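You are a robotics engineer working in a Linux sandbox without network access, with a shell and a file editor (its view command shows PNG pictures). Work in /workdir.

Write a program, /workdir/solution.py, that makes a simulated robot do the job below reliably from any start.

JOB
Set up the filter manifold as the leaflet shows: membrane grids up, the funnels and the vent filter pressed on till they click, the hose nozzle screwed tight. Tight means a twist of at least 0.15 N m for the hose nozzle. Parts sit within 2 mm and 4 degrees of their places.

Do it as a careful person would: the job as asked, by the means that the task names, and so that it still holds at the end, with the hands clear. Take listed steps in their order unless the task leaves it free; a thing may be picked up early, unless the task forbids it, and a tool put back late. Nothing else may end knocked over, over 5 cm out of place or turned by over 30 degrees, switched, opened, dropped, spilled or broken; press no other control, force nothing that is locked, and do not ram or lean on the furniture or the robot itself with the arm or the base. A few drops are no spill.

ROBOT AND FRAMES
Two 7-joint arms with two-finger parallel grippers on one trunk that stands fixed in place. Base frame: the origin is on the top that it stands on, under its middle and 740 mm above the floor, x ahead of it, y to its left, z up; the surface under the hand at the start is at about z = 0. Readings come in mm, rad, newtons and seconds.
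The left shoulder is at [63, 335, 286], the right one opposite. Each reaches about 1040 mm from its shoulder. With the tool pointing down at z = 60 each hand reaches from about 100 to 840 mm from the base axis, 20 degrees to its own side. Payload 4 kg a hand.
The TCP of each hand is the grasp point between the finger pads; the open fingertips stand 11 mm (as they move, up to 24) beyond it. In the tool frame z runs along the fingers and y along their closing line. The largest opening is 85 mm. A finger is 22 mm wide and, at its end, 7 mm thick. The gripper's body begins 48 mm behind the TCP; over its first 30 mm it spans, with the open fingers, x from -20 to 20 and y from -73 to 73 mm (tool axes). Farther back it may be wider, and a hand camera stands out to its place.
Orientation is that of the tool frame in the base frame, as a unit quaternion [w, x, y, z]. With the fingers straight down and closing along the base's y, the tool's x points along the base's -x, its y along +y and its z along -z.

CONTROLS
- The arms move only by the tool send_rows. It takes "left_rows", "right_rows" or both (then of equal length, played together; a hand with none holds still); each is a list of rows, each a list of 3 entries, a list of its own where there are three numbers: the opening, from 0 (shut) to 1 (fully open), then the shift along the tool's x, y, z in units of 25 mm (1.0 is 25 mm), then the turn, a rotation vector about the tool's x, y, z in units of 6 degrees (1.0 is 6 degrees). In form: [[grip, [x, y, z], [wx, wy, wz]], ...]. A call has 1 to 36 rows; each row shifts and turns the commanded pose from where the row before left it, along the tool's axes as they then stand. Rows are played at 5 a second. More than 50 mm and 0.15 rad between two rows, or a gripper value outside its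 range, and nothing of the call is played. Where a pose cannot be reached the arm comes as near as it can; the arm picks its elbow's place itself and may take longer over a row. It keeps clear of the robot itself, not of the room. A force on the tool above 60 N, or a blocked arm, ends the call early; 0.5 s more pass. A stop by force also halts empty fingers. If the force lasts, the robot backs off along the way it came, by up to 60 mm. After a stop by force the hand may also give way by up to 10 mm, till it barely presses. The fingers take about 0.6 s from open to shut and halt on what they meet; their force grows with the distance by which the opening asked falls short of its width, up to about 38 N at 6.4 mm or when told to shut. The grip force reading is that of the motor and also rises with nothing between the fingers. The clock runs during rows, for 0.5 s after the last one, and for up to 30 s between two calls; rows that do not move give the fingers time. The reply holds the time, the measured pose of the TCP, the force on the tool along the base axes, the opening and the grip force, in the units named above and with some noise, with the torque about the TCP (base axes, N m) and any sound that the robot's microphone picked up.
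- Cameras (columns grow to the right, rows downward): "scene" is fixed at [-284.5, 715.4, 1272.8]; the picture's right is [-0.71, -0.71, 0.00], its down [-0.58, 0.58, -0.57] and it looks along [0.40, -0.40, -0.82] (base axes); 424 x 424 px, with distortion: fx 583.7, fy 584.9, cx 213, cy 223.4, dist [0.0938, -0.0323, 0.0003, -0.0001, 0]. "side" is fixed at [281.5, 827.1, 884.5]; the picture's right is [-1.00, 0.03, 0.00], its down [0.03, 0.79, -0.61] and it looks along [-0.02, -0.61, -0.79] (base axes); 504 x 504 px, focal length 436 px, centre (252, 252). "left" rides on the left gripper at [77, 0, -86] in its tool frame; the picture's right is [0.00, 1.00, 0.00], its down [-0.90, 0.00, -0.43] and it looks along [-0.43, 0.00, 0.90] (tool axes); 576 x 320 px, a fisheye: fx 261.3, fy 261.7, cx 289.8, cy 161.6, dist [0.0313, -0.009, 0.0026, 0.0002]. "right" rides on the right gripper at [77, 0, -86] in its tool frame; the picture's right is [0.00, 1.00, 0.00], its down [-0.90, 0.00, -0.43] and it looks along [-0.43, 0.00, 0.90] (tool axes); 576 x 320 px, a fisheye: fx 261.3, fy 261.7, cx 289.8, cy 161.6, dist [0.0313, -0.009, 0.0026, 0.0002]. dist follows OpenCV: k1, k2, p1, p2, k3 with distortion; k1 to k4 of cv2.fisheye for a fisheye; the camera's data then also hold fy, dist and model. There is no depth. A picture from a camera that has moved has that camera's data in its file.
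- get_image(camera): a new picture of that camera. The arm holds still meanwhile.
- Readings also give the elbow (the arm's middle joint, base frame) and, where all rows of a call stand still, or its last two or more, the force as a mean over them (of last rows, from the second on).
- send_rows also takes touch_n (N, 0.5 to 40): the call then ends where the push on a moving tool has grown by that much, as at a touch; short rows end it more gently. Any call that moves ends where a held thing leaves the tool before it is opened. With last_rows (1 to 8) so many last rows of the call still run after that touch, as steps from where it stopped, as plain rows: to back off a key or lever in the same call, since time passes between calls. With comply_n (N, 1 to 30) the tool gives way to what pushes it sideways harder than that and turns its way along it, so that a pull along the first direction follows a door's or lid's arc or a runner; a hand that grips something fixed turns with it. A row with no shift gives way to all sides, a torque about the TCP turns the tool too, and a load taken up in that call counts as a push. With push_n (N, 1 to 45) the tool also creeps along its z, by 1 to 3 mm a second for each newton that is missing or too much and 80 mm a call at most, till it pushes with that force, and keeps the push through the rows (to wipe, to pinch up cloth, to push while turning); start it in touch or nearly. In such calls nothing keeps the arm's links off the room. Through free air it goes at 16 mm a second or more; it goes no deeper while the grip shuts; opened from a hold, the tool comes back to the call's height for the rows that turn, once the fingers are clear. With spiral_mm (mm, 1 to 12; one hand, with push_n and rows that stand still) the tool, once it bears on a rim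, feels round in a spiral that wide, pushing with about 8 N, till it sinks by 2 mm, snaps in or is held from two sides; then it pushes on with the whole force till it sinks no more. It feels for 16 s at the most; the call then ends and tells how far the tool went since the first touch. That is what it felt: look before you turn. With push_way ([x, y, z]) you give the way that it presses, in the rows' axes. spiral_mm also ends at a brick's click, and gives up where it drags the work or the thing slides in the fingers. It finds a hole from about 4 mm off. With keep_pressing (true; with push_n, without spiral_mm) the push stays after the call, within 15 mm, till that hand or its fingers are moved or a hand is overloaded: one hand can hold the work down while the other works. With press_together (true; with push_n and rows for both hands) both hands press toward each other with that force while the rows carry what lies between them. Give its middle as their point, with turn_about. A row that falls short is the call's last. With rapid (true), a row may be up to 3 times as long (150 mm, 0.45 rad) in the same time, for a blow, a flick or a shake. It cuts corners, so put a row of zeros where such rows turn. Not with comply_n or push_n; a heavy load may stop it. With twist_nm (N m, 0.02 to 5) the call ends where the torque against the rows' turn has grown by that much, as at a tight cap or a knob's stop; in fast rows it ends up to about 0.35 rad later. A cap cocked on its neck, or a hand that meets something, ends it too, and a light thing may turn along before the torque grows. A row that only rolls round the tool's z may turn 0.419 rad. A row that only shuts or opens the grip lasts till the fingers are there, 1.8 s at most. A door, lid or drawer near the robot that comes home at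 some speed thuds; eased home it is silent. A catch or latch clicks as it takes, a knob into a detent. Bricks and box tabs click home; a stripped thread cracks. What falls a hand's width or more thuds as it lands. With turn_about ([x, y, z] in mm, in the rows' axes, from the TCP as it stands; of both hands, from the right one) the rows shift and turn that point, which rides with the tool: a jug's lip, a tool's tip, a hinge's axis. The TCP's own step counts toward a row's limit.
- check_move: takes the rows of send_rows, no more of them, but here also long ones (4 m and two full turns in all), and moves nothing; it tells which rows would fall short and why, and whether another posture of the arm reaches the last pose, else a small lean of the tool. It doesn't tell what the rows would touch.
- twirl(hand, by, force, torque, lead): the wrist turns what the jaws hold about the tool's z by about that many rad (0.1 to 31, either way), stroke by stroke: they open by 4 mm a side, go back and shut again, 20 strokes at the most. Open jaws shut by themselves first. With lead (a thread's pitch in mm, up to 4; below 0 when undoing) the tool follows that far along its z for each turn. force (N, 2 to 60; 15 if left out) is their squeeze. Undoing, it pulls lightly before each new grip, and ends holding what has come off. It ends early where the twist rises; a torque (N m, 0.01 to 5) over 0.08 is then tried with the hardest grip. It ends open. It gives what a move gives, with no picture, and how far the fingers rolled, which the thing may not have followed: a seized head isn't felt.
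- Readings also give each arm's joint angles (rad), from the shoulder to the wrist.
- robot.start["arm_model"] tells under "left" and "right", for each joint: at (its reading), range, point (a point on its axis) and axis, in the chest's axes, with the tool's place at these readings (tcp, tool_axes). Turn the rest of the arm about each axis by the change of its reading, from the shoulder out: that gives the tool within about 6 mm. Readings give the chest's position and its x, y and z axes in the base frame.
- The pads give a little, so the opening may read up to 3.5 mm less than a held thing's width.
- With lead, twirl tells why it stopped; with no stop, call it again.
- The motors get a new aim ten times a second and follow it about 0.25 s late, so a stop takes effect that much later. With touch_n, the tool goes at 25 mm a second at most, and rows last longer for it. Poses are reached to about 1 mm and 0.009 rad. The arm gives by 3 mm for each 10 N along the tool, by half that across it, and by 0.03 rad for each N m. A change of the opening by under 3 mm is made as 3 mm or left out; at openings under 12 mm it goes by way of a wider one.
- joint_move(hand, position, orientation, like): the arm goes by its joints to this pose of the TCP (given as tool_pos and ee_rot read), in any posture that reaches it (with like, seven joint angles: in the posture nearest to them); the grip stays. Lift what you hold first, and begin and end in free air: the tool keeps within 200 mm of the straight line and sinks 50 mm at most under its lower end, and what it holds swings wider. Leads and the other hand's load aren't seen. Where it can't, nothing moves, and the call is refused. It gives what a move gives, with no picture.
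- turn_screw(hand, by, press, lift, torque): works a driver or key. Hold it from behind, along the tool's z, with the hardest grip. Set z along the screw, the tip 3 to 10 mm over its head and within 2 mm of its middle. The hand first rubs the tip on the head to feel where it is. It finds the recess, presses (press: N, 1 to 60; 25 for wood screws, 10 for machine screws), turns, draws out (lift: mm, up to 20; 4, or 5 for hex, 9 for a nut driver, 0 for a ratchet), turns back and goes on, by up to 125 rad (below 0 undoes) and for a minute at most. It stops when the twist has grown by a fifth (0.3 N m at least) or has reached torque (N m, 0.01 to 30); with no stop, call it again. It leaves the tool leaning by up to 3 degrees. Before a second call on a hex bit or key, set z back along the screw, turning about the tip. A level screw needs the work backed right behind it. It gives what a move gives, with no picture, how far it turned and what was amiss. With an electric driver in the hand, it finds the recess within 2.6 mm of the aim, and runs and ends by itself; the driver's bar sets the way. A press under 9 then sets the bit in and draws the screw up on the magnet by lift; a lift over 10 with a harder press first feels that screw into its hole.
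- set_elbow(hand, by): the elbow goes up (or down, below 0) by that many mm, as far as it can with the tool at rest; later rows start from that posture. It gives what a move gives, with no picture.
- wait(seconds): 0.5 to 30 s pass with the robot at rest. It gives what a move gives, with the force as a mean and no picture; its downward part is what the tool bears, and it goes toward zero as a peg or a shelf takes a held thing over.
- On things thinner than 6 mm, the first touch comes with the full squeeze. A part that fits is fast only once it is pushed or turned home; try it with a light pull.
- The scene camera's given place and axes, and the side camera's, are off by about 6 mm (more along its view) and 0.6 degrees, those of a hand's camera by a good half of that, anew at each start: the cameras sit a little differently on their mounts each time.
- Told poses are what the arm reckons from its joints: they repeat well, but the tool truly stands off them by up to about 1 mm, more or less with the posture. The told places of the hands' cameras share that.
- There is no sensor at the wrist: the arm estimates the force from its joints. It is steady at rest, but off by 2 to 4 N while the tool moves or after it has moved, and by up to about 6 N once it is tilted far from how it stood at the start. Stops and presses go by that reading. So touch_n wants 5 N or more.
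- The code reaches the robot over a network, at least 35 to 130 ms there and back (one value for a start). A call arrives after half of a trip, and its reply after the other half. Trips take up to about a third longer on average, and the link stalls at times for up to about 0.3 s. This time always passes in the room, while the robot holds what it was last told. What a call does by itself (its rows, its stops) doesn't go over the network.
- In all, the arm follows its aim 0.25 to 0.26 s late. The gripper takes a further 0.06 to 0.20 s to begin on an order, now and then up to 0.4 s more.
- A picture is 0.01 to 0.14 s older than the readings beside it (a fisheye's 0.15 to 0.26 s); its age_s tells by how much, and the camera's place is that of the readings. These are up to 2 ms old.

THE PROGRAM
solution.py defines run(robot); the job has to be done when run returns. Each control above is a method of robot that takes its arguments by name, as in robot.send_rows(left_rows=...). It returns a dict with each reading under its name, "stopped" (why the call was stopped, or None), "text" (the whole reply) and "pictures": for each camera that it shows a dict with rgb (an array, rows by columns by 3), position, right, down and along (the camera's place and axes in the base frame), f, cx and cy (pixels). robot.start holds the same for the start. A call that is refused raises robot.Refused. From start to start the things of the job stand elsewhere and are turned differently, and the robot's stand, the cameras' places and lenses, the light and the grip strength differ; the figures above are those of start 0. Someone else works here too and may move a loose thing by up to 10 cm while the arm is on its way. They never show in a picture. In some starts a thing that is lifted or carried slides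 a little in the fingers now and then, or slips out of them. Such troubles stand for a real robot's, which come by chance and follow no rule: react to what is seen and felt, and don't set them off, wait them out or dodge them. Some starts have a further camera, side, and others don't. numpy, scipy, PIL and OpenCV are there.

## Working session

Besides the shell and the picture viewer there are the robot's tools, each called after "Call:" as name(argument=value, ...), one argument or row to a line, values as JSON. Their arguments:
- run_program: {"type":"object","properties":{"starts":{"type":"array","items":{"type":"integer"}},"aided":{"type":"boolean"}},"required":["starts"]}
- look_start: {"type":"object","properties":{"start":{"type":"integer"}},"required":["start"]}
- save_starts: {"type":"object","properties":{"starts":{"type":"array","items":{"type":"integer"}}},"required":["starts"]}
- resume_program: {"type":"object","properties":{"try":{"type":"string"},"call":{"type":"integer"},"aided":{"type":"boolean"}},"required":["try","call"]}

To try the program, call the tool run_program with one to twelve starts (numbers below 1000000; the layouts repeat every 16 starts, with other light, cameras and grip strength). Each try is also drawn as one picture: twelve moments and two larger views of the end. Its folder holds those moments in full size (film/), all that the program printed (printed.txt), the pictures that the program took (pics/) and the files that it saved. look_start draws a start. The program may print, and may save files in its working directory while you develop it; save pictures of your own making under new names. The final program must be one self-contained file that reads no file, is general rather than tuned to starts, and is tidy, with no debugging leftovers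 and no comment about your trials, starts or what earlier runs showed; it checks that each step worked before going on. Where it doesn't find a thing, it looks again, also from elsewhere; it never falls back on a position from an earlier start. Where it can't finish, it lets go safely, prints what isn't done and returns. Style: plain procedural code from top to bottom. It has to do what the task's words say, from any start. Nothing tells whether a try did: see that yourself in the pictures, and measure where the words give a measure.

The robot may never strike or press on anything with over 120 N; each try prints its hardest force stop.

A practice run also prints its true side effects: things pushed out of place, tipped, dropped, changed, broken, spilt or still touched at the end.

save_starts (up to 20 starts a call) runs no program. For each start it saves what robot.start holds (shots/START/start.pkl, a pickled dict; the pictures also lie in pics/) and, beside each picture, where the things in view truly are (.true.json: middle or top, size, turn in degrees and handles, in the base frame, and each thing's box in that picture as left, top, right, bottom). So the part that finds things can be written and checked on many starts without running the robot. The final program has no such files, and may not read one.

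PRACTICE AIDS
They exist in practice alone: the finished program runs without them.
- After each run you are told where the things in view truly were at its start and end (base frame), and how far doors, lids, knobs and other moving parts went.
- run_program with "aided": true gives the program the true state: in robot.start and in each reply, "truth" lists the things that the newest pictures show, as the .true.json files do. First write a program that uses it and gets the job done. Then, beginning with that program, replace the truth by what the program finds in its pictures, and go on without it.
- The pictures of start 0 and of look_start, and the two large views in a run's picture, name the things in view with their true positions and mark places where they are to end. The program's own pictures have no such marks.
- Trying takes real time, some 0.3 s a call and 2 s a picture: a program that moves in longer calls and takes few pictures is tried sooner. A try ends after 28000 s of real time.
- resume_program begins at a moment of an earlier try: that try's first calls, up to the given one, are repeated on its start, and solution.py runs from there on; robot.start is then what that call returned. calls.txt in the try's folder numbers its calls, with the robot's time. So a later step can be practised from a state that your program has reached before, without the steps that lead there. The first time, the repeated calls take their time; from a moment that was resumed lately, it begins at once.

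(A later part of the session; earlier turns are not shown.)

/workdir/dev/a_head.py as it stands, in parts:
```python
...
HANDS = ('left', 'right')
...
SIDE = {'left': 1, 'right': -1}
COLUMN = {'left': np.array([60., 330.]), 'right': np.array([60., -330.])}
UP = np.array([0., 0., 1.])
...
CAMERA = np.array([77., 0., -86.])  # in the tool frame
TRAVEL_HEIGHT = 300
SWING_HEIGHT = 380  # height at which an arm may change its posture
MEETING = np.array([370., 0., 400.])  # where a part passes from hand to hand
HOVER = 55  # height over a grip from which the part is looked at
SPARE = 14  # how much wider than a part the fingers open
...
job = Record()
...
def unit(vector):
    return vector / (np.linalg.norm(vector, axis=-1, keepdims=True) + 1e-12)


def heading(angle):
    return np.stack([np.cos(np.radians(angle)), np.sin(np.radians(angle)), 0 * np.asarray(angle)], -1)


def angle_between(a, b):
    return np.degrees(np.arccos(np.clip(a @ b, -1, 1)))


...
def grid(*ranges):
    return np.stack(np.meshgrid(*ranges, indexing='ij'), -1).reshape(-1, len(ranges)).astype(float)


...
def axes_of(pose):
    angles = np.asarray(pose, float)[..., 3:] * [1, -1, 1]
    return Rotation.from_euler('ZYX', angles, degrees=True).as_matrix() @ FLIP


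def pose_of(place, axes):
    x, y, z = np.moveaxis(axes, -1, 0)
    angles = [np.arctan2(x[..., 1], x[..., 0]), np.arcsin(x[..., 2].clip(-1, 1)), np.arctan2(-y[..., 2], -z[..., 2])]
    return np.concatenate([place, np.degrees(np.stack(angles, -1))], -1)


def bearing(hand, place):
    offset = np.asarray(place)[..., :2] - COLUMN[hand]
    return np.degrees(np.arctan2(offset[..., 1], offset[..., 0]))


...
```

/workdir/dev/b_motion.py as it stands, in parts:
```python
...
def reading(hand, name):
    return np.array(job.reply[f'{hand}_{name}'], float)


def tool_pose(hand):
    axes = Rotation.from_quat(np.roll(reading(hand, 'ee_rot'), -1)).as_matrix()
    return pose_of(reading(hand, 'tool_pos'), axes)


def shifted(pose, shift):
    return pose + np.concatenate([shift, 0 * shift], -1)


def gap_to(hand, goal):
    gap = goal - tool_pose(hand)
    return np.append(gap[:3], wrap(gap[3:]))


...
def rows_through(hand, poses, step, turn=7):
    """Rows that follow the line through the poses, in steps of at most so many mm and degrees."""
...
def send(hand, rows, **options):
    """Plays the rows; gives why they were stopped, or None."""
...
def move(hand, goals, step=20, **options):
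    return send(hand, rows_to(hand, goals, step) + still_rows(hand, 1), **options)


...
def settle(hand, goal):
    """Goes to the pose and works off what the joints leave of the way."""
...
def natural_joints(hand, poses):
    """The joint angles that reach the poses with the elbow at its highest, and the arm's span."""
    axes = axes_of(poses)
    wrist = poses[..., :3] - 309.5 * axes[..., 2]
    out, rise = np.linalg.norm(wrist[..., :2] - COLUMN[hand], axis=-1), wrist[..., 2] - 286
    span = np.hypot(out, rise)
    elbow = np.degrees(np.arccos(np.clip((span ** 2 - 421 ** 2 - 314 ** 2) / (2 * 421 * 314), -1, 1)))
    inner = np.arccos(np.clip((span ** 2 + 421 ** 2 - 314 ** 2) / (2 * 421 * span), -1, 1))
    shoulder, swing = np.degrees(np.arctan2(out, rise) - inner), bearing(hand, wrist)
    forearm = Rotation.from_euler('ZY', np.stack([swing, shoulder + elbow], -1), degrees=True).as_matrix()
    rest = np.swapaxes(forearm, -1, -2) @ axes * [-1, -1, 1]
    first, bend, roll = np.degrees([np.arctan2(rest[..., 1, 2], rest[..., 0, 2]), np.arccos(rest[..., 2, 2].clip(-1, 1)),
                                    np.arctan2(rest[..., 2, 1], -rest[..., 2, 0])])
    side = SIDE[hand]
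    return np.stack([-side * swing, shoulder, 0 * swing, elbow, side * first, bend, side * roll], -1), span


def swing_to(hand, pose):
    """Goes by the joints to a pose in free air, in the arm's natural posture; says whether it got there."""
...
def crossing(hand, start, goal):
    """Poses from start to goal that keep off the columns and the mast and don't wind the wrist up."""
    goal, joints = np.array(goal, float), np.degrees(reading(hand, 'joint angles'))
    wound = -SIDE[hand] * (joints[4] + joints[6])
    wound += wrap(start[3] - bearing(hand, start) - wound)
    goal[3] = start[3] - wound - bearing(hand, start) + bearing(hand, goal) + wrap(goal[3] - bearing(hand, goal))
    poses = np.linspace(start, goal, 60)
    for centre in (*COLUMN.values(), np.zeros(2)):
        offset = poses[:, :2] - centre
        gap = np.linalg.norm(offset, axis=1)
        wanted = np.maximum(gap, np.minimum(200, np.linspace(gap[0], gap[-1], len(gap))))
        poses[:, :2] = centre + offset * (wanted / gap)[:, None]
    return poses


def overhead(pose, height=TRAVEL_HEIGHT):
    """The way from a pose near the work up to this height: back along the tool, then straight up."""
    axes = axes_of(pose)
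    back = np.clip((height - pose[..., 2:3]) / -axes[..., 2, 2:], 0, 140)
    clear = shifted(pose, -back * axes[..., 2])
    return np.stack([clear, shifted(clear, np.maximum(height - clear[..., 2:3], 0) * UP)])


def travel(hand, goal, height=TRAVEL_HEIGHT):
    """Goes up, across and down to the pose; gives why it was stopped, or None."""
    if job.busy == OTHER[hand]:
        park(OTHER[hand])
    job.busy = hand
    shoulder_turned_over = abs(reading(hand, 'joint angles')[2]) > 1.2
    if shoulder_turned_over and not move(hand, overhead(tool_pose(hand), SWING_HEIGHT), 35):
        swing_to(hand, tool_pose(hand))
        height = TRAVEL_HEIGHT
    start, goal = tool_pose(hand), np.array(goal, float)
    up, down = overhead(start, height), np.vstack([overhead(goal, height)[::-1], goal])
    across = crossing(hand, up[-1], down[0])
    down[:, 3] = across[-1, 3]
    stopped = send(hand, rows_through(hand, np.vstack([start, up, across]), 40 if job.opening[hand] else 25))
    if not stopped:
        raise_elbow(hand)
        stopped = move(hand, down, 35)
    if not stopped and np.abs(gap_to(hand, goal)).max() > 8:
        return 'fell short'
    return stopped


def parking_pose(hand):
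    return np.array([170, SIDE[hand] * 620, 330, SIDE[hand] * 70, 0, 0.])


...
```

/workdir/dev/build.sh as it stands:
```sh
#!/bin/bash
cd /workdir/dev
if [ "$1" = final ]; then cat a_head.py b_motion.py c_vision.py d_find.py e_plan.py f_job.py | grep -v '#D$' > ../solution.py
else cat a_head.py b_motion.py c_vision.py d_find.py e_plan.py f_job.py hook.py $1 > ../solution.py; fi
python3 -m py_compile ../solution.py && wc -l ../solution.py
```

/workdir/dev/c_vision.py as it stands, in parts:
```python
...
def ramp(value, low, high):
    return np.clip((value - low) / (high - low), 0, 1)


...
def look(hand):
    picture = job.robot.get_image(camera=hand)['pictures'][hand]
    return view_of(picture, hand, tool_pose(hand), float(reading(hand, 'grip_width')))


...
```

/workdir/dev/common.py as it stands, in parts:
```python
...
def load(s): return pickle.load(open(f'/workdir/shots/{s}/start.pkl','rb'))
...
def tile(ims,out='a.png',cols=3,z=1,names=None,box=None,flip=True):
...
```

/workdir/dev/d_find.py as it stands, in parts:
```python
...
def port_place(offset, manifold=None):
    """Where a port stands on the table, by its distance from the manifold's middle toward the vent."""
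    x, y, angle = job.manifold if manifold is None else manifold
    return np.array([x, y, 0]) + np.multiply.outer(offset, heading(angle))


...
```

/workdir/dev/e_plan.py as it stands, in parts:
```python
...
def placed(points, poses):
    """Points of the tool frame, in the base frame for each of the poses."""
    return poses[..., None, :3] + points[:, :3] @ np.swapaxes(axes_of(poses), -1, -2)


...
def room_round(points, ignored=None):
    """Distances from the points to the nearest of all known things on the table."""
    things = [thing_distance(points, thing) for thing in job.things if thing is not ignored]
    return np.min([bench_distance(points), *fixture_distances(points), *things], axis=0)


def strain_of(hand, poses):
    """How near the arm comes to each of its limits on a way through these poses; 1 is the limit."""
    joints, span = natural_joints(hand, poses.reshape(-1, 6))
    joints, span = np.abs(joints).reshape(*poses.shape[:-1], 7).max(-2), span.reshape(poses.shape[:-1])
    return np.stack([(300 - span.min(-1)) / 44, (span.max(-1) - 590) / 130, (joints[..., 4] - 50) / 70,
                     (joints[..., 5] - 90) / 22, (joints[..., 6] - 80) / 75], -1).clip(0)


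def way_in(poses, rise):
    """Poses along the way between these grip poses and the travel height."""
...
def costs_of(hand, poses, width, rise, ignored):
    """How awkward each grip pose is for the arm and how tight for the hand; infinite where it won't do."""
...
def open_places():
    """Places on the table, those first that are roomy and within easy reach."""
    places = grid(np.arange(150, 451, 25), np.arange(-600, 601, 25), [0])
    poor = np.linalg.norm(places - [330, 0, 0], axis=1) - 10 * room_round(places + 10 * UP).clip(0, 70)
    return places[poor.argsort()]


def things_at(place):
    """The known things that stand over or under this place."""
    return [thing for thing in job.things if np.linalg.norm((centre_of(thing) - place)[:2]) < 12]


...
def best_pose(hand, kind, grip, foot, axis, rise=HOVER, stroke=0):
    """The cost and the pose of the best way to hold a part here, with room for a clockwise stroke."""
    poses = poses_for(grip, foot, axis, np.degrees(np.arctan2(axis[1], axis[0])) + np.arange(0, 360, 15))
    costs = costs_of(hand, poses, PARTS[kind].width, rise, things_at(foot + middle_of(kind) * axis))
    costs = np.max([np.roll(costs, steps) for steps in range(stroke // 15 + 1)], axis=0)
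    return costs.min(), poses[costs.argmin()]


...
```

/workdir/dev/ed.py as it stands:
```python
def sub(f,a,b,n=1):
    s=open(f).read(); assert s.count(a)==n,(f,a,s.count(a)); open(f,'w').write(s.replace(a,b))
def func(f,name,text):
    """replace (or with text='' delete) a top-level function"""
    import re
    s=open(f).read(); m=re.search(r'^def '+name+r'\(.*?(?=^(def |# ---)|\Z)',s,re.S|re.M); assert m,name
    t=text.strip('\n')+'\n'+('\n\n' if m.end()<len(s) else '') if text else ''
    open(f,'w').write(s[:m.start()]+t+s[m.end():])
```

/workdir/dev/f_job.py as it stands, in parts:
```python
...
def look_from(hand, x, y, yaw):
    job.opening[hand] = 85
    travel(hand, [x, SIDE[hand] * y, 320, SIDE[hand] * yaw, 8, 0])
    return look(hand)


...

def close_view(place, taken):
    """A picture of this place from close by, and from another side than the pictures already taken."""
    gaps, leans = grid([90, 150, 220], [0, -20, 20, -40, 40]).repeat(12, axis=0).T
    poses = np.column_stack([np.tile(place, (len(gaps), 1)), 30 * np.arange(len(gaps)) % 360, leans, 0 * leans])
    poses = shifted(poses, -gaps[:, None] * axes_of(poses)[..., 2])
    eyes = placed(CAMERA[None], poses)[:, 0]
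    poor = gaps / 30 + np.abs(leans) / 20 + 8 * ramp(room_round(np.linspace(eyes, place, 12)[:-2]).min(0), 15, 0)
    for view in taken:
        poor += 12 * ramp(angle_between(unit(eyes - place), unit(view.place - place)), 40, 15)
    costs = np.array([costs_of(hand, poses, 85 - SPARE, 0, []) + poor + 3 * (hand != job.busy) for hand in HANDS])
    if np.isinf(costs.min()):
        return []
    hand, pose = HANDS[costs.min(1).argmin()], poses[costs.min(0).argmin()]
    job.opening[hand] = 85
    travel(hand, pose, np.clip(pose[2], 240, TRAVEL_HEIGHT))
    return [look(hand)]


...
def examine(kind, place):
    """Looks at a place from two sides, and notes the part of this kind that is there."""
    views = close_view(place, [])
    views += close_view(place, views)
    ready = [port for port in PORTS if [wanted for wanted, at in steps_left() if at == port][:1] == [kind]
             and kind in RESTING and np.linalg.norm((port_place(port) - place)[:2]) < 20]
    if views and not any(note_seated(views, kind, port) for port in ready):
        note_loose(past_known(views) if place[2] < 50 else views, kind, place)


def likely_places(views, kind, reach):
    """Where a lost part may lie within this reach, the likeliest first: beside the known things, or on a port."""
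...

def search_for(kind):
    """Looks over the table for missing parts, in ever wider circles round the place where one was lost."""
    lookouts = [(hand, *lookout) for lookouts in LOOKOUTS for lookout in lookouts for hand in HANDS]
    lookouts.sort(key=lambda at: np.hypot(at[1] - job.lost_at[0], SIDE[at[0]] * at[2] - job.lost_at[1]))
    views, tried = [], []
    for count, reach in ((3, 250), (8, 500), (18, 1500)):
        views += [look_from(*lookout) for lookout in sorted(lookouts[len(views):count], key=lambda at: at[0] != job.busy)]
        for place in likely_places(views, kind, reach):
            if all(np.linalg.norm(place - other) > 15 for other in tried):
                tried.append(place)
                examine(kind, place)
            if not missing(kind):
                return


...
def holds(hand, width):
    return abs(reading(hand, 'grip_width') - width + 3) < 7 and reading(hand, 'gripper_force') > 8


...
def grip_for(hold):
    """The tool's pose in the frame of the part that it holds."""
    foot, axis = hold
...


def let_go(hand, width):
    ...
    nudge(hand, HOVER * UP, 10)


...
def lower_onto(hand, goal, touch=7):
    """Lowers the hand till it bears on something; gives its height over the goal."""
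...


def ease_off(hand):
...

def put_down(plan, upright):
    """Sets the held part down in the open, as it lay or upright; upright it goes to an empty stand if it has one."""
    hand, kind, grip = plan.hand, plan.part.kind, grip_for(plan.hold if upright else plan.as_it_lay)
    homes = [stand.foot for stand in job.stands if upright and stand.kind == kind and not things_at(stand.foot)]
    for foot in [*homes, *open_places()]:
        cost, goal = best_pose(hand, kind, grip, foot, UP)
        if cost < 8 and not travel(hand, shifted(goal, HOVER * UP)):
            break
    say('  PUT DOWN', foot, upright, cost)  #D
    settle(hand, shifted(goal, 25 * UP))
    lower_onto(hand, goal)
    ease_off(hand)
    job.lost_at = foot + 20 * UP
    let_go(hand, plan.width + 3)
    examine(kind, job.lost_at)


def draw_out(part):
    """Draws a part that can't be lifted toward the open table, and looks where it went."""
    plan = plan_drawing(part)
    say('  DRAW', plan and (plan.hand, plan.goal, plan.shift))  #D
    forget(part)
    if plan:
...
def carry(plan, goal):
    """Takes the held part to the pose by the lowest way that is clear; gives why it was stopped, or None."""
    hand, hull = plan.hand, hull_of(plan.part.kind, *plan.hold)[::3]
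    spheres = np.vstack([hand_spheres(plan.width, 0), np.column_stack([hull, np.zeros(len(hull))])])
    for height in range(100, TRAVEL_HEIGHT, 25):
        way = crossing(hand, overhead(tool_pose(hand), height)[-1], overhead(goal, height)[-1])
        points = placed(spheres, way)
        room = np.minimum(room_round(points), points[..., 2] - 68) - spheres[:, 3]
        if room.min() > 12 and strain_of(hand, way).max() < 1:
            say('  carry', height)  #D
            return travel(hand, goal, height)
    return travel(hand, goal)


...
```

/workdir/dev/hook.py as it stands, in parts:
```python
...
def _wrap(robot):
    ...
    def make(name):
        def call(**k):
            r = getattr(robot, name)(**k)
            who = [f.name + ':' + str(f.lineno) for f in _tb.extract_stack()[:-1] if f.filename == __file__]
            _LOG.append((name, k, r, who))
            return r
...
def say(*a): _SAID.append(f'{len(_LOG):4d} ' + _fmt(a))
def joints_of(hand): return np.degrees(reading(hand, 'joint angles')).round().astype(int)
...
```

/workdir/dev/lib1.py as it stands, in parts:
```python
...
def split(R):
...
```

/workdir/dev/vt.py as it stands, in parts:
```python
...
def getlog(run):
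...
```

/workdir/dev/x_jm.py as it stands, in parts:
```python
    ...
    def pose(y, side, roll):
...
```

```bash
cd /workdir/runs; grep -E "HIDDEN|likely|examine|DRAW|pinched|FREE|no place|^.... [a-z]|SLIP|NOT" 020_start56/said.txt | cut -c1-200 | head -70
```

```text
  55 manifold [235.1 108.5 92.5] l[1.00 0.95 4.7 0.10 0.08 -0.21] r[-3.6 -1.8 8.3 -0.11 0.45 -0.25] [442.0 192.0 -3.0]
  86   HIDDEN hose nozzle [254.6 197.4 0.00] [88.0 -23.3 0.00] 28.0 [260.1 197.4 28.1 0.00 -30.0 0.00]
  95   likely 1 [254.0 196.0 17.0] 0.61 err [-39.4 4.0 54.3] tilt 0 0
 101   examine hose nozzle [254.0 196.0 17.5] [253.9 196.3 0.51] [-0.00 0.01 1.00] 0.80 err [-1.2 -0.60 0.50] tilt 0 0
 101 hose nozzle -165 None t 199.1
 101   FREE UP False None
 101   DRAW left [259.3 196.4 28.1 0.00 -30.0 0.00] [68.9 -57.9 0.00]
 108   pinched [0.11 -0.35 -0.15 -0.26 -0.20 -0.54] 28.0 28.0
 117   examine hose nozzle [321.2 139.5 17.8] [321.4 138.5 0.89] [0.00 0.00 1.00] 0.79 err [-0.60 -1.5 0.90] tilt 0 0
 117 hose nozzle -165 direct left 0.00 [321.4 138.5 26.4 -15.0 0.00 -0.00] 0.00 t 239.2
 134 vent filter 165 direct left -16.0 [251.2 576.0 45.5 0.00 -16.0 -0.00] 2.1 t 274.2
 184   HIDDEN bung [259.1 32.1 0.00] [-77.4 -20.6 0.00] 24.9 [264.9 32.1 27.6 0.00 -30.0 0.00]
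 198   likely 4 [270.0 34.0 14.0] 0.17 err [-11.6 -3.1 63.9] tilt 0 0
 206   examine bung [239.4 8.6 102.0] [243.2 27.5 81.4] [0.97 -0.03 0.23] 0.03 err [-3.2 -5.9 69.8] tilt 77 0
 212   examine bung [270.0 34.0 14.5] [260.2 33.7 -0.37] [0.02 0.00 1.00] 0.82 err [-0.50 0.70 -0.40] tilt 1 0
 253   HIDDEN bung [220.8 73.8 0.00] [-34.0 15.9 0.00] 26.0 [202.0 78.9 26.1 165.0 -45.0 0.00]
 266   likely 2 [210.0 72.0 16.0] 0.16 err [-33.8 -8.9 2.2] tilt 0 0
 279   examine bung [210.0 72.0 15.9] [222.3 73.9 -0.68] [-0.03 -0.00 1.00] 0.81 err [-0.20 -0.20 -0.70] tilt 2 0
 279 bung -100 None t 590.7
 279   FREE UP False None
 279   DRAW left [266.3 33.7 27.6 0.00 -30.0 0.00] [61.3 51.4 0.00]
 289   pinched [-0.09 -0.12 -0.62 0.13 -0.20 0.03] 24.9 34.8
 298   examine bung [320.8 84.5 15.0] [321.1 84.8 0.37] [0.01 -0.01 1.00] 0.92 err [-0.70 -0.40 0.40] tilt 1 0
 298 bung -100 direct left 0.00 [321.3 84.6 40.7 0.00 0.00 -0.00] 0.00 t 643.2
 304   NOT PICKED None None [-0.13 0.24 0.25 -0.23 0.23 0.11] [41 34 -3 122 3 24 -46]
 312   examine bung [321.2 83.8 14.5] [321.3 83.5 0.63] [0.01 -0.02 1.00] 0.91 err [-0.60 -0.80 0.60] tilt 1 0
 312 bung -100 direct left 0.00 [321.4 83.2 40.7 30.0 0.00 -0.00] 0.00 t 675.3
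 333 bung 0 None t 716.3
 333   FREE UP False None
 333   DRAW right [203.0 78.9 26.1 165.0 -45.0 0.00] [-75.2 27.4 0.00]
 344   pinched [-0.38 0.18 -0.22 -0.20 0.04 0.29] 25.5 34.8
 353   examine bung [146.8 100.4 14.7] [148.0 100.7 -0.13] [-0.02 0.01 1.00] 0.86 err [-0.30 -0.10 -0.10] tilt 1 0
 353 bung 0 direct right 0.00 [147.7 100.8 40.7 150.0 0.00 -0.00] 0.00 t 760.0
 372 bung 100 direct left -32.0 [181.3 365.3 43.0 45.0 -32.0 -0.00] 3.8 t 798.1
 398 filter base -100 direct left 0.00 [360.0 248.0 53.9 -90.0 0.00 -0.00] 0.00 t 847.0
 423 filter base 0 direct left 0.00 [360.0 378.0 53.9 75.0 0.00 -0.00] 0.00 t 886.8
 442 filter base 100 direct left -8.0 [361.6 314.0 55.2 0.00 -8.0 -0.00] 0.85 t 928.3
 497   HIDDEN membrane [218.4 143.4 0.00] [35.6 15.3 0.00] 38.4 [205.8 143.4 25.6 180.0 -45.0 0.00]
 509   likely 27 [354.0 238.0 25.0] 0.42 [370.0 246.0 3.0] 0.32 [366.0 388.0 25.0] 0.32 [352.0 322.0 25.0] 0.28 err [39.3 66.8 -46.8] tilt 0 0
 515   examine membrane [230.1 207.7 134.0] [230.4 208.0 125.5] [0.05 -0.11 0.99] 0.73 err [12.5 63.7 125.5] tilt 7 0
 521   examine membrane [354.0 238.0 25.0] [367.6 239.0 17.1] [-0.22 0.21 0.95] 0.34 err [148.9 95.6 16.9] tilt 18 0
 527   examine membrane [370.0 246.0 3.0] [363.3 228.6 15.8] [-0.00 0.81 0.59] 0.44 err [145.3 87.1 14.6] tilt 54 0
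 533   examine membrane [366.0 388.0 25.0] [383.0 383.7 18.3] [-0.95 -0.00 0.30] 0.44 err [162.2 239.7 16.2] tilt 73 0
 539   examine membrane [352.0 322.0 25.0] [349.4 307.4 40.8] [-0.89 0.01 0.46] 0.39 err [128.8 163.4 39.2] tilt 62 0
 556   likely 57 [256.0 568.0 25.0] 0.42 [248.0 586.0 3.0] 0.40 [354.0 238.0 25.0] 0.39 [368.0 388.0 25.0] 0.39 err [39.3 66.8 -46.8] tilt 0 0
 563   examine membrane [235.5 108.7 134.0] [235.1 105.2 121.4] [0.18 0.37 0.91] 0.73 err [17.6 -37.7 121.1] tilt 24 0
 569   examine membrane [226.4 274.5 108.0] [231.9 256.2 96.3] [-1.00 0.04 -0.02] 0.14 err [10.9 112.4 93.3] tilt 91 0
 578   examine membrane [256.0 568.0 25.0] [248.4 579.3 50.0] [0.03 0.91 0.41] 0.45 err [30.5 438.1 48.3] tilt 66 0
 584   examine membrane [248.0 586.0 3.0] [245.6 600.2 15.1] [-0.03 -0.96 0.29] 0.39 err [27.5 453.3 13.0] tilt 73 0
 621   likely 80 [354.0 238.0 25.0] 0.39 [368.0 388.0 25.0] 0.37 [256.0 584.0 25.0] 0.34 [478.0 370.0 25.0] 0.30 err [39.3 66.8 -46.8] tilt 0 0
 627   examine membrane [242.1 -56.4 110.0] [256.9 -39.1 94.4] [-0.95 -0.07 0.31] 0.17 err [36.0 -183.3 92.4] tilt 72 0
 633   examine membrane [239.0 9.3 134.0] [238.6 5.8 121.1] [0.21 0.34 0.92] 0.74 err [21.3 -137.2 120.9] tilt 24 0
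 641   examine membrane [256.0 584.0 25.0] [262.4 580.2 28.8] [0.95 -0.04 0.30] 0.31 err [47.3 436.1 26.7] tilt 73 0
 647   examine membrane [478.0 370.0 25.0] [462.7 352.1 19.5] [-0.96 0.27 -0.08] 0.44 err [241.8 208.9 16.3] tilt 94 0
 658   likely 26 [352.0 240.0 25.0] 0.40 [352.0 388.0 25.0] 0.33 [370.0 246.0 3.0] 0.31 [354.0 324.0 25.0] 0.28 err [39.3 66.8 -46.8] tilt 0 0
 664   examine membrane [230.1 207.7 134.0] [231.2 204.9 131.5] [-0.18 -0.09 0.98] 0.72 err [12.7 60.6 131.5] tilt 11 0
 670   examine membrane [352.0 240.0 25.0] [368.1 240.0 18.1] [-0.48 -0.02 0.88] 0.35 err [148.6 95.9 17.7] tilt 28 0
 676   examine membrane [352.0 388.0 25.0] [364.9 404.2 22.3] [-0.00 -0.96 0.26] 0.41 err [146.9 257.4 20.1] tilt 75 0
 682   examine membrane [370.0 246.0 3.0] [363.4 228.5 15.6] [-0.00 0.81 0.59] 0.46 err [145.4 86.9 14.3] tilt 54 0
 688   examine membrane [354.0 324.0 25.0] [350.3 313.0 41.4] [-0.88 -0.00 0.47] 0.40 err [129.6 169.0 39.8] tilt 62 0
 705   likely 54 [254.0 568.0 25.0] 0.43 [252.0 588.0 3.0] 0.42 [366.0 238.0 25.0] 0.39 [366.0 388.0 25.0] 0.38 err [39.3 66.8 -46.8] tilt 0 0
 712   examine membrane [235.5 108.7 134.0] [235.2 105.5 121.2] [0.17 0.31 0.93] 0.73 err [17.7 -37.6 121.0] tilt 21 0
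 718   examine membrane [226.4 274.5 108.0] [242.7 291.5 90.2] [0.08 0.93 0.35] 0.13 err [25.0 150.3 88.2] tilt 69 0
 727   examine membrane [254.0 568.0 25.0] [247.9 579.9 49.9] [0.02 0.91 0.41] 0.43 err [30.0 438.6 48.2] tilt 66 0
 733   examine membrane [252.0 588.0 3.0] [245.4 599.7 14.2] [-0.03 -0.95 0.30] 0.38 err [27.3 452.8 12.1] tilt 73 0
 767   likely 79 [366.0 238.0 25.0] 0.39 [352.0 388.0 25.0] 0.38 [256.0 584.0 25.0] 0.35 [586.0 698.0 25.0] 0.32 err [39.3 66.8 -46.8] tilt 0 0
 776   examine membrane [242.1 -56.4 110.0] [259.4 -38.1 102.9] [-0.95 -0.07 0.31] 0.15 err [-166.4 104.7 78.8] tilt 72 0
 782   examine membrane [239.0 9.3 134.0] [238.8 5.8 120.6] [0.19 0.36 0.91] 0.74 err [21.4 -137.1 120.3] tilt 24 0
 792   examine membrane [256.0 584.0 25.0] [252.1 600.0 16.6] [-0.03 -0.97 0.24] 0.43 err [34.0 453.1 14.3] tilt 76 0
 798   examine membrane [586.0 698.0 25.0] [594.8 716.1 5.7] [0.02 0.02 1.00] 0.00 err [376.9 572.2 5.7] tilt 2 0
```

```bash
cd /workdir/dev; python3 - <<'EOF'
from ed import *
sub('hook.py',"""            r = getattr(robot, name)(**k)
""","""            try: r = getattr(robot, name)(**k)
            except robot.Refused as e:
                say('  REFUSED', name, str(e)[:300], joints_of(k.get('hand', 'left')))
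                raise
""")
EOF
cat > t39.py <<'EOF'
from vt import *
L=getlog(sys.argv[1]); h=sys.argv[4]
for i in range(int(sys.argv[2]),int(sys.argv[3])):
    l=L[i]; r=l[2]
    if h+'_tool_pos' not in r or l[0]=='get_image': continue
    if l[0]=='send_rows' and h+'_rows' not in l[1]: continue
    p=pose_of(np.array(r[h+'_tool_pos'],float),Rotation.from_quat(np.roll(r[h+'_ee_rot'],-1)).as_matrix())
    print(i,l[0][:4],[w for w in l[3] if w.split(':')[0] not in ('send','call','move')][-1],p.round().astype(int),np.degrees(r[h+'_joint angles']).round().astype(int),natural_joints(h,p)[0].round().astype(int),int(natural_joints(h,p)[1]))
EOF
python3 t39.py 020_start55 174 228 left | cut -c1-170; python3 -c "
from common import *
m=load(0)['arm_model']['left']; print([(np.degrees(j['range']).round().tolist()) for j in m['joints']] if 'joints' in m else m)" | cut -c1-600; grep -h "swing refused" /workdir/runs/01*/said.txt | wc -l;  grep -c "swing refused" /workdir/runs/01[3-9]*/said.txt | grep -v ":0"
```

```text
174 send nudge:232 [237 383 159  45 -16   0] [ -7   8  21 133  -9  54 -10] [-26   9   0 132  -7  54 -15] 312
175 send travel:324 [170 619 329  70   0   0] [-26  -1  43 103   1  78  -1] [-69   0   0 102   0  77  -1] 468
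176 send travel:327 [169 621 331  70   0   0] [-26  -1  43 103   1  78  -1] [-69   0   0 102   0  77  -1] 470
178 join swing_to:272 [169 621 331  70   0   0] [-26  -1  43 103   1  78  -1] [-69   0   0 102   0  77  -1] 470
180 set_ raise_elbow:285 [169 621 331  70   0   0] [-26  -1  43 103   1  78  -1] [-69   0   0 102   0  77  -1] 470
{'at': [0.514, 0.43511, 0.917, 1.45857, -0.3454, 1.41668, -2.73092], 'range': [[-3.05433, 3.05433], [-2.19911, 2.19911], [-3.05433, 3.05433], [0.03491, 2.53073], [-3.05433, 3.05433], [-2.04204, 2.04204], [-3.05433, 3.05433]], 'point': [[60.0, 330.0, -128.3], [62.6, 334.7, 0.0], [143.0, 296.6, 190.8], [222.3, 247.4, 379.5], [413.3, 323.9, 345.4], [509.3, 365.5, 329.2], [509.5, 365.4, 161.7]], 'axis': [[0.0, 0.0, -1.0], [0.4917, 0.8708, 0.0], [0.3671, -0.2073, 0.9068], [-0.3278, 0.8835, 0.3346], [0.9062, 0.3942, -0.1531], [-0.3989, 0.917, 0.0001], [0.0003, 0.0003, -1.0]], 'slides': [False, False
8
/workdir/runs/016_start42/said.txt:2
/workdir/runs/016_start44/said.txt:1
/workdir/runs/016_start45/said.txt:1
/workdir/runs/017_start49/said.txt:1
/workdir/runs/017_start50/said.txt:1
/workdir/runs/017_start51/said.txt:2
```

```bash
cd /workdir/dev; python3 t39.py 020_start55 174 256 right | cut -c1-150 | grep -v -E "settle|set_opening"
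```

```text
177 send travel:317 [ 170 -620  380  -70    0    1] [ 4 -6 67 95  6 87 -7] [-70  -1   0  94  -1  87   0] 508
178 join swing_to:272 [ 170 -620  380  -70    0    1] [-55  -1  15  94   0  87   0] [-70  -1   0  94  -1  87   0] 508
179 send travel:324 [249 441 300  60  32   0] [ -87  -56 -123   37  -44   68   -2] [ 80  50   0  38  12  61 -23] 695
180 set_ raise_elbow:285 [250 441 300  60  32   0] [ -94  -52 -154   38  -14   62  -12] [ 80  50   0  38  12  62 -23] 695
181 send travel:327 [286 505  97  60  32   0] [ -98  -73 -152   28  -21   51  -11] [ 78  72   0  29  12  49 -23] 712
183 send pick_up:1301 [285 505  43  60  32   0] [ -97  -76 -151   32  -23   44  -11] [ 78  75   0  32  14  43 -26] 706
191 send nudge:232 [286 505  99  60  32   0] [ -97  -73 -150   29  -23   50  -11] [ 78  71   0  29  13  49 -24] 711
192 send travel:317 [251 442 380  60  32   0] [-100  -57 -149    9  -20   84  -14] [ 80  57   0   9  10  84 -18] 732
193 send travel:324 [ 89 163 312  22  32   0] [ -48  -26 -137   87   14   63  -76] [106  21   0  88  34  70 -95] 532
194 send travel:327 [ 64 144 307  19  32   0] [ -68  -21 -172   89   31   70  -97] [ 110   21    0   89   34   73 -102] 528
208 send nudge:232 [ 71 144 324  18  32   0] [ -63  -21 -163   87   28   72  -92] [ 109   20    0   87   33   76 -100] 537
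209 send travel:317 [ 54 137 352  18  32   0] [ -66  -19 -171   83   30   78  -94] [111  19   0  83  33  81 -99] 553
210 send travel:324 [  1 172 314 122 -23   0] [ -78  -46 -172   40    5  115   29] [101  46   0  40   9 115  23] 691
211 send travel:327 [  1 172 314 122 -23   0] [ -78  -46 -172   40    5  115   29] [101  46   0  40   9 115  23] 691
218 send fit_part:1717 [  7 170 295 126 -24   0] [ -79  -46 -175   44    8  111   30] [102  46   0  44  10 112  26] 681
219 send fit_part:1717 [  7 170 295 126 -24   0] [ -79  -46 -175   44    8  111   30] [102  46   0  44  10 112  26] 681
221 send nudge:232 [ 77 112 296 125 -24   0] [ -70  -38 -146   65   -2  100   46] [ 96  35   0  65  12 101  30] 621
223 send nudge:232 [ 49 119 324 126 -24   0] [ -70  -38 -151   58   -1  107   42] [ 99  36   0  58  11 108  28] 644
224 send travel:317 [ 38 135 368 126 -24   0] [ -77  -39 -164   44    5  118   38] [100  39   0  44  12 118  30] 682
225 send travel:324 [ 301 -110  320    0    8    0] [ -75    0 -120  105    6   69  -46] [ 48  -1   0 106   6  70 -50] 450
226 send travel:327 [ 300 -109  320    0    8    0] [ -75   -1 -119  104    5   70  -45] [ 48  -1   0 106   6  70 -50] 451
228 send travel:317 [ 291 -110  380    0    8    0] [ -79    3 -127   96    9   81  -49] [ 49  -3   0  97   6  81 -50] 494
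229 join swing_to:272 [ 292 -110  380    1    8   -1] [ -73    3 -122   95    9   82  -49] [ 50  -3   0  96   6  82 -50] 496
230 send travel:324 [ 170 -619  327  -70    0    0] [-127   47 -116  101   42  100  -59] [-69   1   0 102   0  77  -1] 467
231 set_ raise_elbow:285 [ 170 -619  327  -70    0    0] [-143   12  -85  101   12   78  -15] [-69   1   0 102   0  77  -1] 467
232 send travel:327 [ 170 -620  330  -70    0    0] [-143   12  -85  100   12   79  -15] [-69   1   0 102   0  78  -1] 471
249 set_ raise_elbow:285 [ 170 -620  330  -70    0    0] [-143   12  -85  100   12   79  -15] [-69   1   0 102   0  78  -1] 471
252 set_ raise_elbow:285 [ 170 -620  330  -70    0    0] [-143   12  -85  100   12   79  -15] [-69   1   0 102   0  78  -1] 471
255 set_ raise_elbow:285 [ 170 -620  330  -70    0    0] [-143   12  -85  100   12   79  -15] [-69   1   0 102   0  78  -1] 471
```

```bash
cd /workdir/dev; sed -n 330,345p ../runs/020_start55/calls.txt | tr '\n' ';'; cat > x_unw.py <<'EOF'

def _run(robot):
    vars(job).update(robot=robot, reply=robot.start, busy='left', clicked=False, things=[], stands=[], refused=[],
                     opening={'left': 0, 'right': 85}, mount={hand: np.zeros(6) for hand in HANDS}, lost_at=np.zeros(3))
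    def jm(hand, pose, like):
        turn = np.roll(Rotation.from_matrix(axes_of(pose)).as_quat(), 1)
        try:
            job.reply = robot.joint_move(hand=hand, position=pose[:3].tolist(), orientation=turn.tolist(), like=np.radians(like).tolist())
            print('ok', hand, pose.round(), 'like', np.round(like), '->', joints_of(hand), job.reply['stopped'], job.reply['text'][:100].replace('\n', ' ') * 0)
        except robot.Refused as e: print('refused', hand, pose.round(), 'like', np.round(like), joints_of(hand), str(e)[:260])
    job.reply = robot.wait(seconds=0.5)
    for hand in ('right', 'left'):
        print(hand, tool_pose(hand).round(), joints_of(hand))
        p = tool_pose(hand); jm(hand, p, natural_joints(hand, p)[0])
        for k in range(4):
            p = np.array([360, SIDE[hand] * 330, 380, 0, 0, 0.]) if hand == 'left' else parking_pose(hand)
            n = natural_joints(hand, p)[0]; j = joints_of(hand).astype(float)
            if k == 0: like = n
            else:
                d = np.clip(n[0] - j[0], -60, 60); like = n.copy(); like[0] = j[0] + d; like[2] = like[0] - n[0] if hand == 'right' else n[0] - like[0]
                like[2] = np.sign(j[2]) * abs(like[2])
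            jm(hand, p, like)
EOF
./build.sh x_unw.py
```

```text
330 626.1 s get_image;331 629.1 s send_rows;332 630.0 s send_rows;333 631.0 s send_rows;334 631.9 s send_rows;335 633.2 s send_rows;336 636.2 s send_rows;337 638.9 s send_rows;338 641.1 s send_rows;339 641.8 s send_rows;340 643.0 s send_rows;341 643.8 s send_rows;342 644.6 s send_rows;343 645.6 s send_rows;344 646.4 s send_rows;345 647.1 s send_rows;1718 ../solution.py
```

Call:
resume_program(
  try="020_start55",
  call=352,
)

```text
start 55: the program ran to its end; ended at 665 s after 11 calls; force stops 0; side effects: mf bung2 is still touched; picture: runs/021_start55/film.png
truly, at the start (base frame, mm): steel manifold middle [217.0, 214.0, 51.0], turned -96.0 degrees; rubber bung middle [291.0, 514.0, 15.0], turned -85.0 degrees; rubber bung middle [112.0, 461.0, 15.0], turned -88.0 degrees; rubber bung middle [335.0, 604.0, 15.0], turned -73.0 degrees; filter base middle [358.0, 504.0, 28.0], turned -90.0 degrees; filter base middle [358.0, 439.0, 28.0], turned -90.0 degrees; filter base middle [359.0, 374.0, 28.0], turned -90.0 degrees; membrane disc middle [337.0, -90.0, 25.0], turned -87.0 degrees; membrane disc middle [341.0, -155.0, 25.0], turned -87.0 degrees; membrane disc middle [345.0, -220.0, 25.0], turned -87.0 degrees; filter funnel middle [127.0, -82.0, 34.0], turned -56.0 degrees; filter funnel middle [227.0, -158.0, 34.0], turned -85.0 degrees; filter funnel middle [127.0, -189.0, 34.0], turned -111.0 degrees; vent filter middle [253.0, 690.0, 28.0], turned -96.0 degrees; hose nozzle middle [330.0, -20.0, 21.0], turned -91.0 degrees; drying block middle [358.0, 439.0, 13.0], turned -90.0 degrees
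truly, at the end (base frame, mm): steel manifold middle [218.0, 214.0, 51.0], turned -96.0 degrees; rubber bung middle [41.0, 216.0, 17.0], turned -153.0 degrees; rubber bung middle [112.0, 461.0, 15.0], turned -88.0 degrees; rubber bung middle [258.0, 332.0, 354.0], turned -41.0 degrees; filter base middle [358.0, 504.0, 28.0], turned -90.0 degrees; filter base middle [358.0, 439.0, 28.0], turned -90.0 degrees; filter base middle [359.0, 374.0, 28.0], turned -90.0 degrees; membrane disc middle [337.0, -90.0, 25.0], turned -87.0 degrees; membrane disc middle [341.0, -155.0, 25.0], turned -87.0 degrees; membrane disc middle [345.0, -220.0, 25.0], turned -87.0 degrees; filter funnel middle [127.0, -82.0, 34.0], turned -56.0 degrees; filter funnel middle [227.0, -158.0, 34.0], turned -85.0 degrees; filter funnel middle [127.0, -189.0, 34.0], turned -111.0 degrees; vent filter middle [235.0, 378.0, 86.0], turned -54.0 degrees; hose nozzle middle [200.0, 50.0, 94.0], turned -122.0 degrees; drying block middle [358.0, 439.0, 13.0], turned -90.0 degrees
right [ 170. -620.  329.  -70.   -0.    0.] [ 16  -7  80 104   7  78  -8]
ok right [ 170. -620.  329.  -70.   -0.    0.] like [-70.   1.  -0. 102.  -0.  78.  -0.] -> [-32  -1  38 103   0  78   0] None 
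ok right [ 170. -620.  330.  -70.    0.    0.] like [-69.   0.  -0. 102.   0.  78.  -1.] -> [-32  -1  38 103   0  78   0] None 
ok right [ 170. -620.  330.  -70.    0.    0.] like [-69.   0.   0. 102.   0.  78.  -1.] -> [-32  -1  38 103   0  78   0] None 
ok right [ 170. -620.  330.  -70.    0.    0.] like [-69.   0.   0. 102.   0.  78.  -1.] -> [-32  -1  38 103   0  78   0] None 
ok right [ 170. -620.  330.  -70.    0.    0.] like [-69.   0.   0. 102.   0.  78.  -1.] -> [-32  -1  38 103   0  78   0] None 
left [258. 333. 380.  -7.   0.  -2.] [ 175   16 -175  106   -1   90   16]
refused left [258. 333. 380.  -7.   0.  -2.] like [ -5. -16.   0. 106.  -3.  90.  12.] [ 175   16 -175  106   -1   90   16] it found no way there; nothing moved
refused left [360. 330. 380.   0.   0.   0.] like [-0. -2.  0. 95.  0. 87. -0.] [ 175   16 -175  106   -1   90   16] it found no way there; nothing moved
refused left [360. 330. 380.   0.   0.   0.] like [ 115.   -2. -115.   95.    0.   87.   -0.] [ 175   16 -175  106   -1   90   16] it found no way there; nothing moved
refused left [360. 330. 380.   0.   0.   0.] like [ 115.   -2. -115.   95.    0.   87.   -0.] [ 175   16 -175  106   -1   90   16] it found no way there; nothing moved
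refused left [360. 330. 380.   0.   0.   0.] like [ 115.   -2. -115.   95.    0.   87.   -0.] [ 175   16 -175  106   -1   90   16] it found no way there; nothing moved
calls 7 pics 0 cpu 0
```

```bash
cd /workdir/dev; python3 - <<'EOF'
s=open('x_unw.py').read()
s=s[:s.index("    for hand in ('right', 'left'):")]+'''
    def st(t, hand): print(t, tool_pose(hand).round(), joints_of(hand), natural_joints(hand, tool_pose(hand))[0].round())
    def el(hand, by): job.reply = robot.set_elbow(hand=hand, by=by); st(f'elbow {by}', hand)
    hand = 'right'
    for r in (450, 520, 240, 450):
        p = np.array([*(COLUMN[hand] + r * heading(-70)[:2]), 380, -70, 0, 0.]); jm(hand, p, natural_joints(hand, p)[0])
    hand = 'left'
    p = np.array([500, 330, 400, 0, 0, 0.]); jm(hand, p, natural_joints(hand, p)[0])
    if abs(joints_of(hand)[2]) > 100:
        el(hand, -30)
        p = tool_pose(hand); jm(hand, p, natural_joints(hand, p)[0])
    if abs(joints_of(hand)[2]) > 60:
        move(hand, np.array([500, 330, 400, 0, 0, 0.])); st('out', hand)
        el(hand, 100)
'''
open('x_unw.py','w').write(s)
EOF
./build.sh x_unw.py
```

```text
1721 ../solution.py
```

Call:
resume_program(
  try="020_start55",
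  call=352,
)

```text
start 55: the program ran to its end; ended at 665 s after 10 calls; force stops 0; side effects: mf bung2 is still touched; picture: runs/022_start55/film.png
truly, at the start (base frame, mm): steel manifold middle [217.0, 214.0, 51.0], turned -96.0 degrees; rubber bung middle [291.0, 514.0, 15.0], turned -85.0 degrees; rubber bung middle [112.0, 461.0, 15.0], turned -88.0 degrees; rubber bung middle [335.0, 604.0, 15.0], turned -73.0 degrees; filter base middle [358.0, 504.0, 28.0], turned -90.0 degrees; filter base middle [358.0, 439.0, 28.0], turned -90.0 degrees; filter base middle [359.0, 374.0, 28.0], turned -90.0 degrees; membrane disc middle [337.0, -90.0, 25.0], turned -87.0 degrees; membrane disc middle [341.0, -155.0, 25.0], turned -87.0 degrees; membrane disc middle [345.0, -220.0, 25.0], turned -87.0 degrees; filter funnel middle [127.0, -82.0, 34.0], turned -56.0 degrees; filter funnel middle [227.0, -158.0, 34.0], turned -85.0 degrees; filter funnel middle [127.0, -189.0, 34.0], turned -111.0 degrees; vent filter middle [253.0, 690.0, 28.0], turned -96.0 degrees; hose nozzle middle [330.0, -20.0, 21.0], turned -91.0 degrees; drying block middle [358.0, 439.0, 13.0], turned -90.0 degrees
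truly, at the end (base frame, mm): steel manifold middle [218.0, 214.0, 51.0], turned -96.0 degrees; rubber bung middle [41.0, 216.0, 17.0], turned -153.0 degrees; rubber bung middle [112.0, 461.0, 15.0], turned -88.0 degrees; rubber bung middle [287.0, 334.0, 357.0], turned -40.0 degrees; filter base middle [358.0, 504.0, 28.0], turned -90.0 degrees; filter base middle [358.0, 439.0, 28.0], turned -90.0 degrees; filter base middle [359.0, 374.0, 28.0], turned -90.0 degrees; membrane disc middle [337.0, -90.0, 25.0], turned -87.0 degrees; membrane disc middle [341.0, -155.0, 25.0], turned -87.0 degrees; membrane disc middle [345.0, -220.0, 25.0], turned -87.0 degrees; filter funnel middle [127.0, -82.0, 34.0], turned -56.0 degrees; filter funnel middle [227.0, -158.0, 34.0], turned -85.0 degrees; filter funnel middle [127.0, -189.0, 34.0], turned -111.0 degrees; vent filter middle [235.0, 378.0, 86.0], turned -54.0 degrees; hose nozzle middle [200.0, 50.0, 94.0], turned -122.0 degrees; drying block middle [358.0, 439.0, 13.0], turned -90.0 degrees
ok right [ 214. -753.  380.  -70.    0.    0.] like [-70.  19.  -0.  70.  -0.  91.  -0.] -> [-69  19   2  70   0  91   1] None 
ok right [ 238. -819.  380.  -70.    0.    0.] like [-70.  30.  -0.  53.  -0.  97.   0.] -> [-70  30   0  53   0  97   0] None 
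ok right [ 142. -556.  380.  -70.    0.    0.] like [-70. -10.  -0. 102.  -0.  88.  -0.] -> [-69 -10   1 102   0  88   0] None 
ok right [ 214. -753.  380.  -70.    0.    0.] like [-70.  19.  -0.  70.  -0.  91.  -0.] -> [-67  19   4  70  -1  91   1] None 
refused left [500. 330. 400.   0.   0.   0.] like [-0. 18.  0. 68.  0. 94. -0.] [ 175   16 -175  106   -1   90   16] it found no way there; nothing moved
elbow -30 [258. 333. 380.  -7.   0.  -2.] [ 175   16 -175  106   -1   90   16] [ -5. -16.   0. 106.  -3.  90.  12.]
refused left [258. 333. 380.  -7.   0.  -2.] like [ -5. -16.   0. 106.  -3.  90.  12.] [ 175   16 -175  106   -1   90   16] it found no way there; nothing moved
out [285. 335. 382.  -6.   0.  -3.] [ 175   12 -176  103   -2   89   15] [ -5. -12.   0. 103.  -3.  89.  11.]
elbow 100 [286. 335. 382.  -6.   0.  -2.] [ 175   12 -176  103   -2   89   15] [ -5. -12.   0. 103.  -2.  89.  11.]
calls 9 pics 0 cpu 0
```

```bash
cat > /tmp/e37.py <<'EOF'
from ed import *
f='b_motion.py'
sub(f,'''    """The joint angles that reach the poses with the elbow at its highest, and the arm's span."""
    axes = axes_of(poses)
    wrist = poses[..., :3] - 309.5 * axes[..., 2]
''','''    """The joint angles that reach the poses with the elbow at its highest, and how far the wrist
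    then stands from the shoulder, in all and seen from above."""
    axes = axes_of(poses)
    wrist = poses[..., :3] - WRIST * axes[..., 2]
''')
sub(f,"side * roll], -1), span\n","side * roll], -1), span, out\n")
sub('a_head.py',"TRAVEL_HEIGHT = 300\n","WRIST = 309.5  # behind the TCP\nTRAVEL_HEIGHT = 300\n")
sub(f,"    for centre in (*COLUMN.values(), np.zeros(2)):\n","    for centre in (COLUMN[hand] + WRIST * axes_of(poses)[:, :2, 2], *COLUMN.values(), np.zeros(2)):\n")
sub(f,'''def travel(hand''','''def straighten(hand):
    """Brings an arm whose shoulder has turned over back to its natural posture. That is done near
    the column, where the hand swings least, and off the first joint's stop."""
    if move(hand, overhead(tool_pose(hand), SWING_HEIGHT), 35):
        return
    start, first = tool_pose(hand), np.degrees(reading(hand, 'joint angles')[0])
    turn = SIDE[hand] * (first - np.clip(first, -140, 140))
    place = COLUMN[hand] + 220 * heading(bearing(hand, start) + turn)[:2]
    stage = np.array([*place, SWING_HEIGHT, start[3] + turn, 0, 0])
    if not send(hand, rows_through(hand, crossing(hand, start, stage), 25)):
        swing_to(hand, stage)
    say('  straightened', first, joints_of(hand))  #D


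def travel(hand''')
sub(f,'''    shoulder_turned_over = abs(reading(hand, 'joint angles')[2]) > 1.2
    if shoulder_turned_over and not move(hand, overhead(tool_pose(hand), SWING_HEIGHT), 35):
        swing_to(hand, tool_pose(hand))
        height = TRAVEL_HEIGHT
''','''    if abs(reading(hand, 'joint angles')[2]) > 1.2:
        straighten(hand)
        height = TRAVEL_HEIGHT
''')
f='e_plan.py'
func(f,'strain_of','''
def strain_of(hand, poses):
    """How near the arm comes to each of its limits on a way through these poses; 1 is the limit."""
    joints, span, out = natural_joints(hand, poses.reshape(-1, 6))
    swing, _, _, _, twist, bend, roll = np.abs(joints).T
    strains = np.stack([(300 - span) / 44, (span - 590) / 130, (130 - out) / 50, (swing - 95) / 25, (twist - 50) / 70,
                        (bend - 90) / 22, (roll - 80) / 75], -1)
    return strains.reshape(*poses.shape[:-1], -1).max(-2).clip(0)
''')
f='f_job.py'
func(f,'put_down','''
def put_down(plan, upright):
    """Sets the held part down in the open, as it lay or upright; upright it goes to an empty stand if it has one."""
    hand, kind, grip = plan.hand, plan.part.kind, grip_for(plan.hold if upright else plan.as_it_lay)
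    homes = [stand.foot for stand in job.stands if upright and stand.kind == kind and not things_at(stand.foot)]
    options = [(*best_pose(hand, kind, grip, foot, UP), foot) for foot in [*homes, *open_places()[:300:5]]]
    _, goal, foot = min(options, key=lambda option: max(option[0], 8))
    say('  PUT DOWN', foot, upright, _)  #D
    stopped = all(travel(hand, shifted(goal, HOVER * UP)) and holds(hand, plan.width) for _ in range(2))
    if reading(hand, 'grip_width') < 4:
        return
    if stopped:
        goal = shifted(tool_pose(hand), gap_to(hand, goal)[2] * UP)
        foot = reading(hand, 'tool_pos') * [1, 1, 0]
    else:
        settle(hand, shifted(goal, 25 * UP))
    lower_onto(hand, goal)
    ease_off(hand)
    job.lost_at = foot + 20 * UP
    let_go(hand, plan.width + 3)
    examine(kind, job.lost_at)
''')
sub(f,'''        for place in likely_places(views[''' if False else '''    views, tried = [], []
    for count, reach in ((3, 250), (8, 500), (18, 1500)):
        views += [look_from(*lookout) for lookout in sorted(lookouts[len(views):count], key=lambda at: at[0] != job.busy)]
''','''    views, tried = [], []
    for first, last, reach in ((0, 3, 250), (3, 8, 500), (8, 8, 500), (8, 18, 1500)):
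        views += [look_from(*lookout) for lookout in sorted(lookouts[first:last], key=lambda at: at[0] != job.busy)]
        if first == last:
            views += look_under_pipe()
''')
sub(f,'''def search_for(kind):''','''def look_under_pipe():
    views = []
    for offset in (-140, -50, 50, 140):
        views += close_views(port_place(offset) + 5 * UP)
    return views


def search_for(kind):''')
func(f,'close_view','''
def close_views(place):
    """Two pictures of this place from close by, and from different sides."""
    gaps, leans = grid([90, 150, 220], [0, -20, 20, -40, 40]).repeat(12, axis=0).T
    poses = np.column_stack([np.tile(place, (len(gaps), 1)), 30 * np.arange(len(gaps)) % 360, leans, 0 * leans])
    poses = shifted(poses, -gaps[:, None] * axes_of(poses)[..., 2])
    eyes, views = placed(CAMERA[None], poses)[:, 0], []
    poor = gaps / 30 + np.abs(leans) / 20 + 8 * ramp(room_round(np.linspace(eyes, place, 24)[:-3]).min(0), 15, 0)
    costs = np.array([costs_of(hand, poses, 85 - SPARE, 0, []) + poor + 3 * (hand != job.busy) for hand in HANDS])
    while len(views) < 2 and np.isfinite(costs.min()):
        hand, pose = HANDS[costs.min(1).argmin()], poses[costs.min(0).argmin()]
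        job.opening[hand] = 85
        travel(hand, pose, np.clip(pose[2], 240, TRAVEL_HEIGHT))
        views.append(look(hand))
        costs += 12 * ramp(angle_between(unit(eyes - place), unit(views[0].place - place)), 40, 15)
    return views
''')
sub(f,'''    views = close_view(place, [])
    views += close_view(place, views)
''','''    views = close_views(place)
''')
s=open('x_unw.py').read()
s=s[:s.index("    hand = 'right'")]+'''
    straighten('left'); st('straight', 'left')
    for hand, goal in (('right', [286, 505, 120, 60, 32, 0]), ('right', [300, -110, 320, 0, 8, 0]), ('right', [64, 144, 307, 19, 32, 0]), ('right', [300, -330, 320, 0, 8, 0]), ('right', [250, 200, 320, 100, -30, 0]), ('right', [270, -540, 320, 0, 8, 0]), ('right', [250, 200, 320, 0, 0, 0]), ('right', [130, -600, 320, -70, 8, 0])):
        print(travel(hand, goal)); st('went', hand)
    print(*_SAID, sep='\\n')
'''
open('x_unw.py','w').write(s)
EOF
cd /workdir/dev && PYTHONPATH=. python3 /tmp/e37.py; grep -n "natural_joints" *.py | grep -v "^t[0-9]" | grep -v "^x_" | cut -c1-150; ./build.sh x_unw.py
```

```text
b_motion.py:83:def natural_joints(hand, poses):
b_motion.py:106:                                         like=np.radians(natural_joints(hand, pose)[0]).tolist())
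b_motion.py:115:    highest = 286 + 421 * np.cos(np.radians(natural_joints(hand, tool_pose(hand))[0][1]))
e_plan.py:76:    joints, span, out = natural_joints(hand, poses.reshape(-1, 6))
1743 ../solution.py
```

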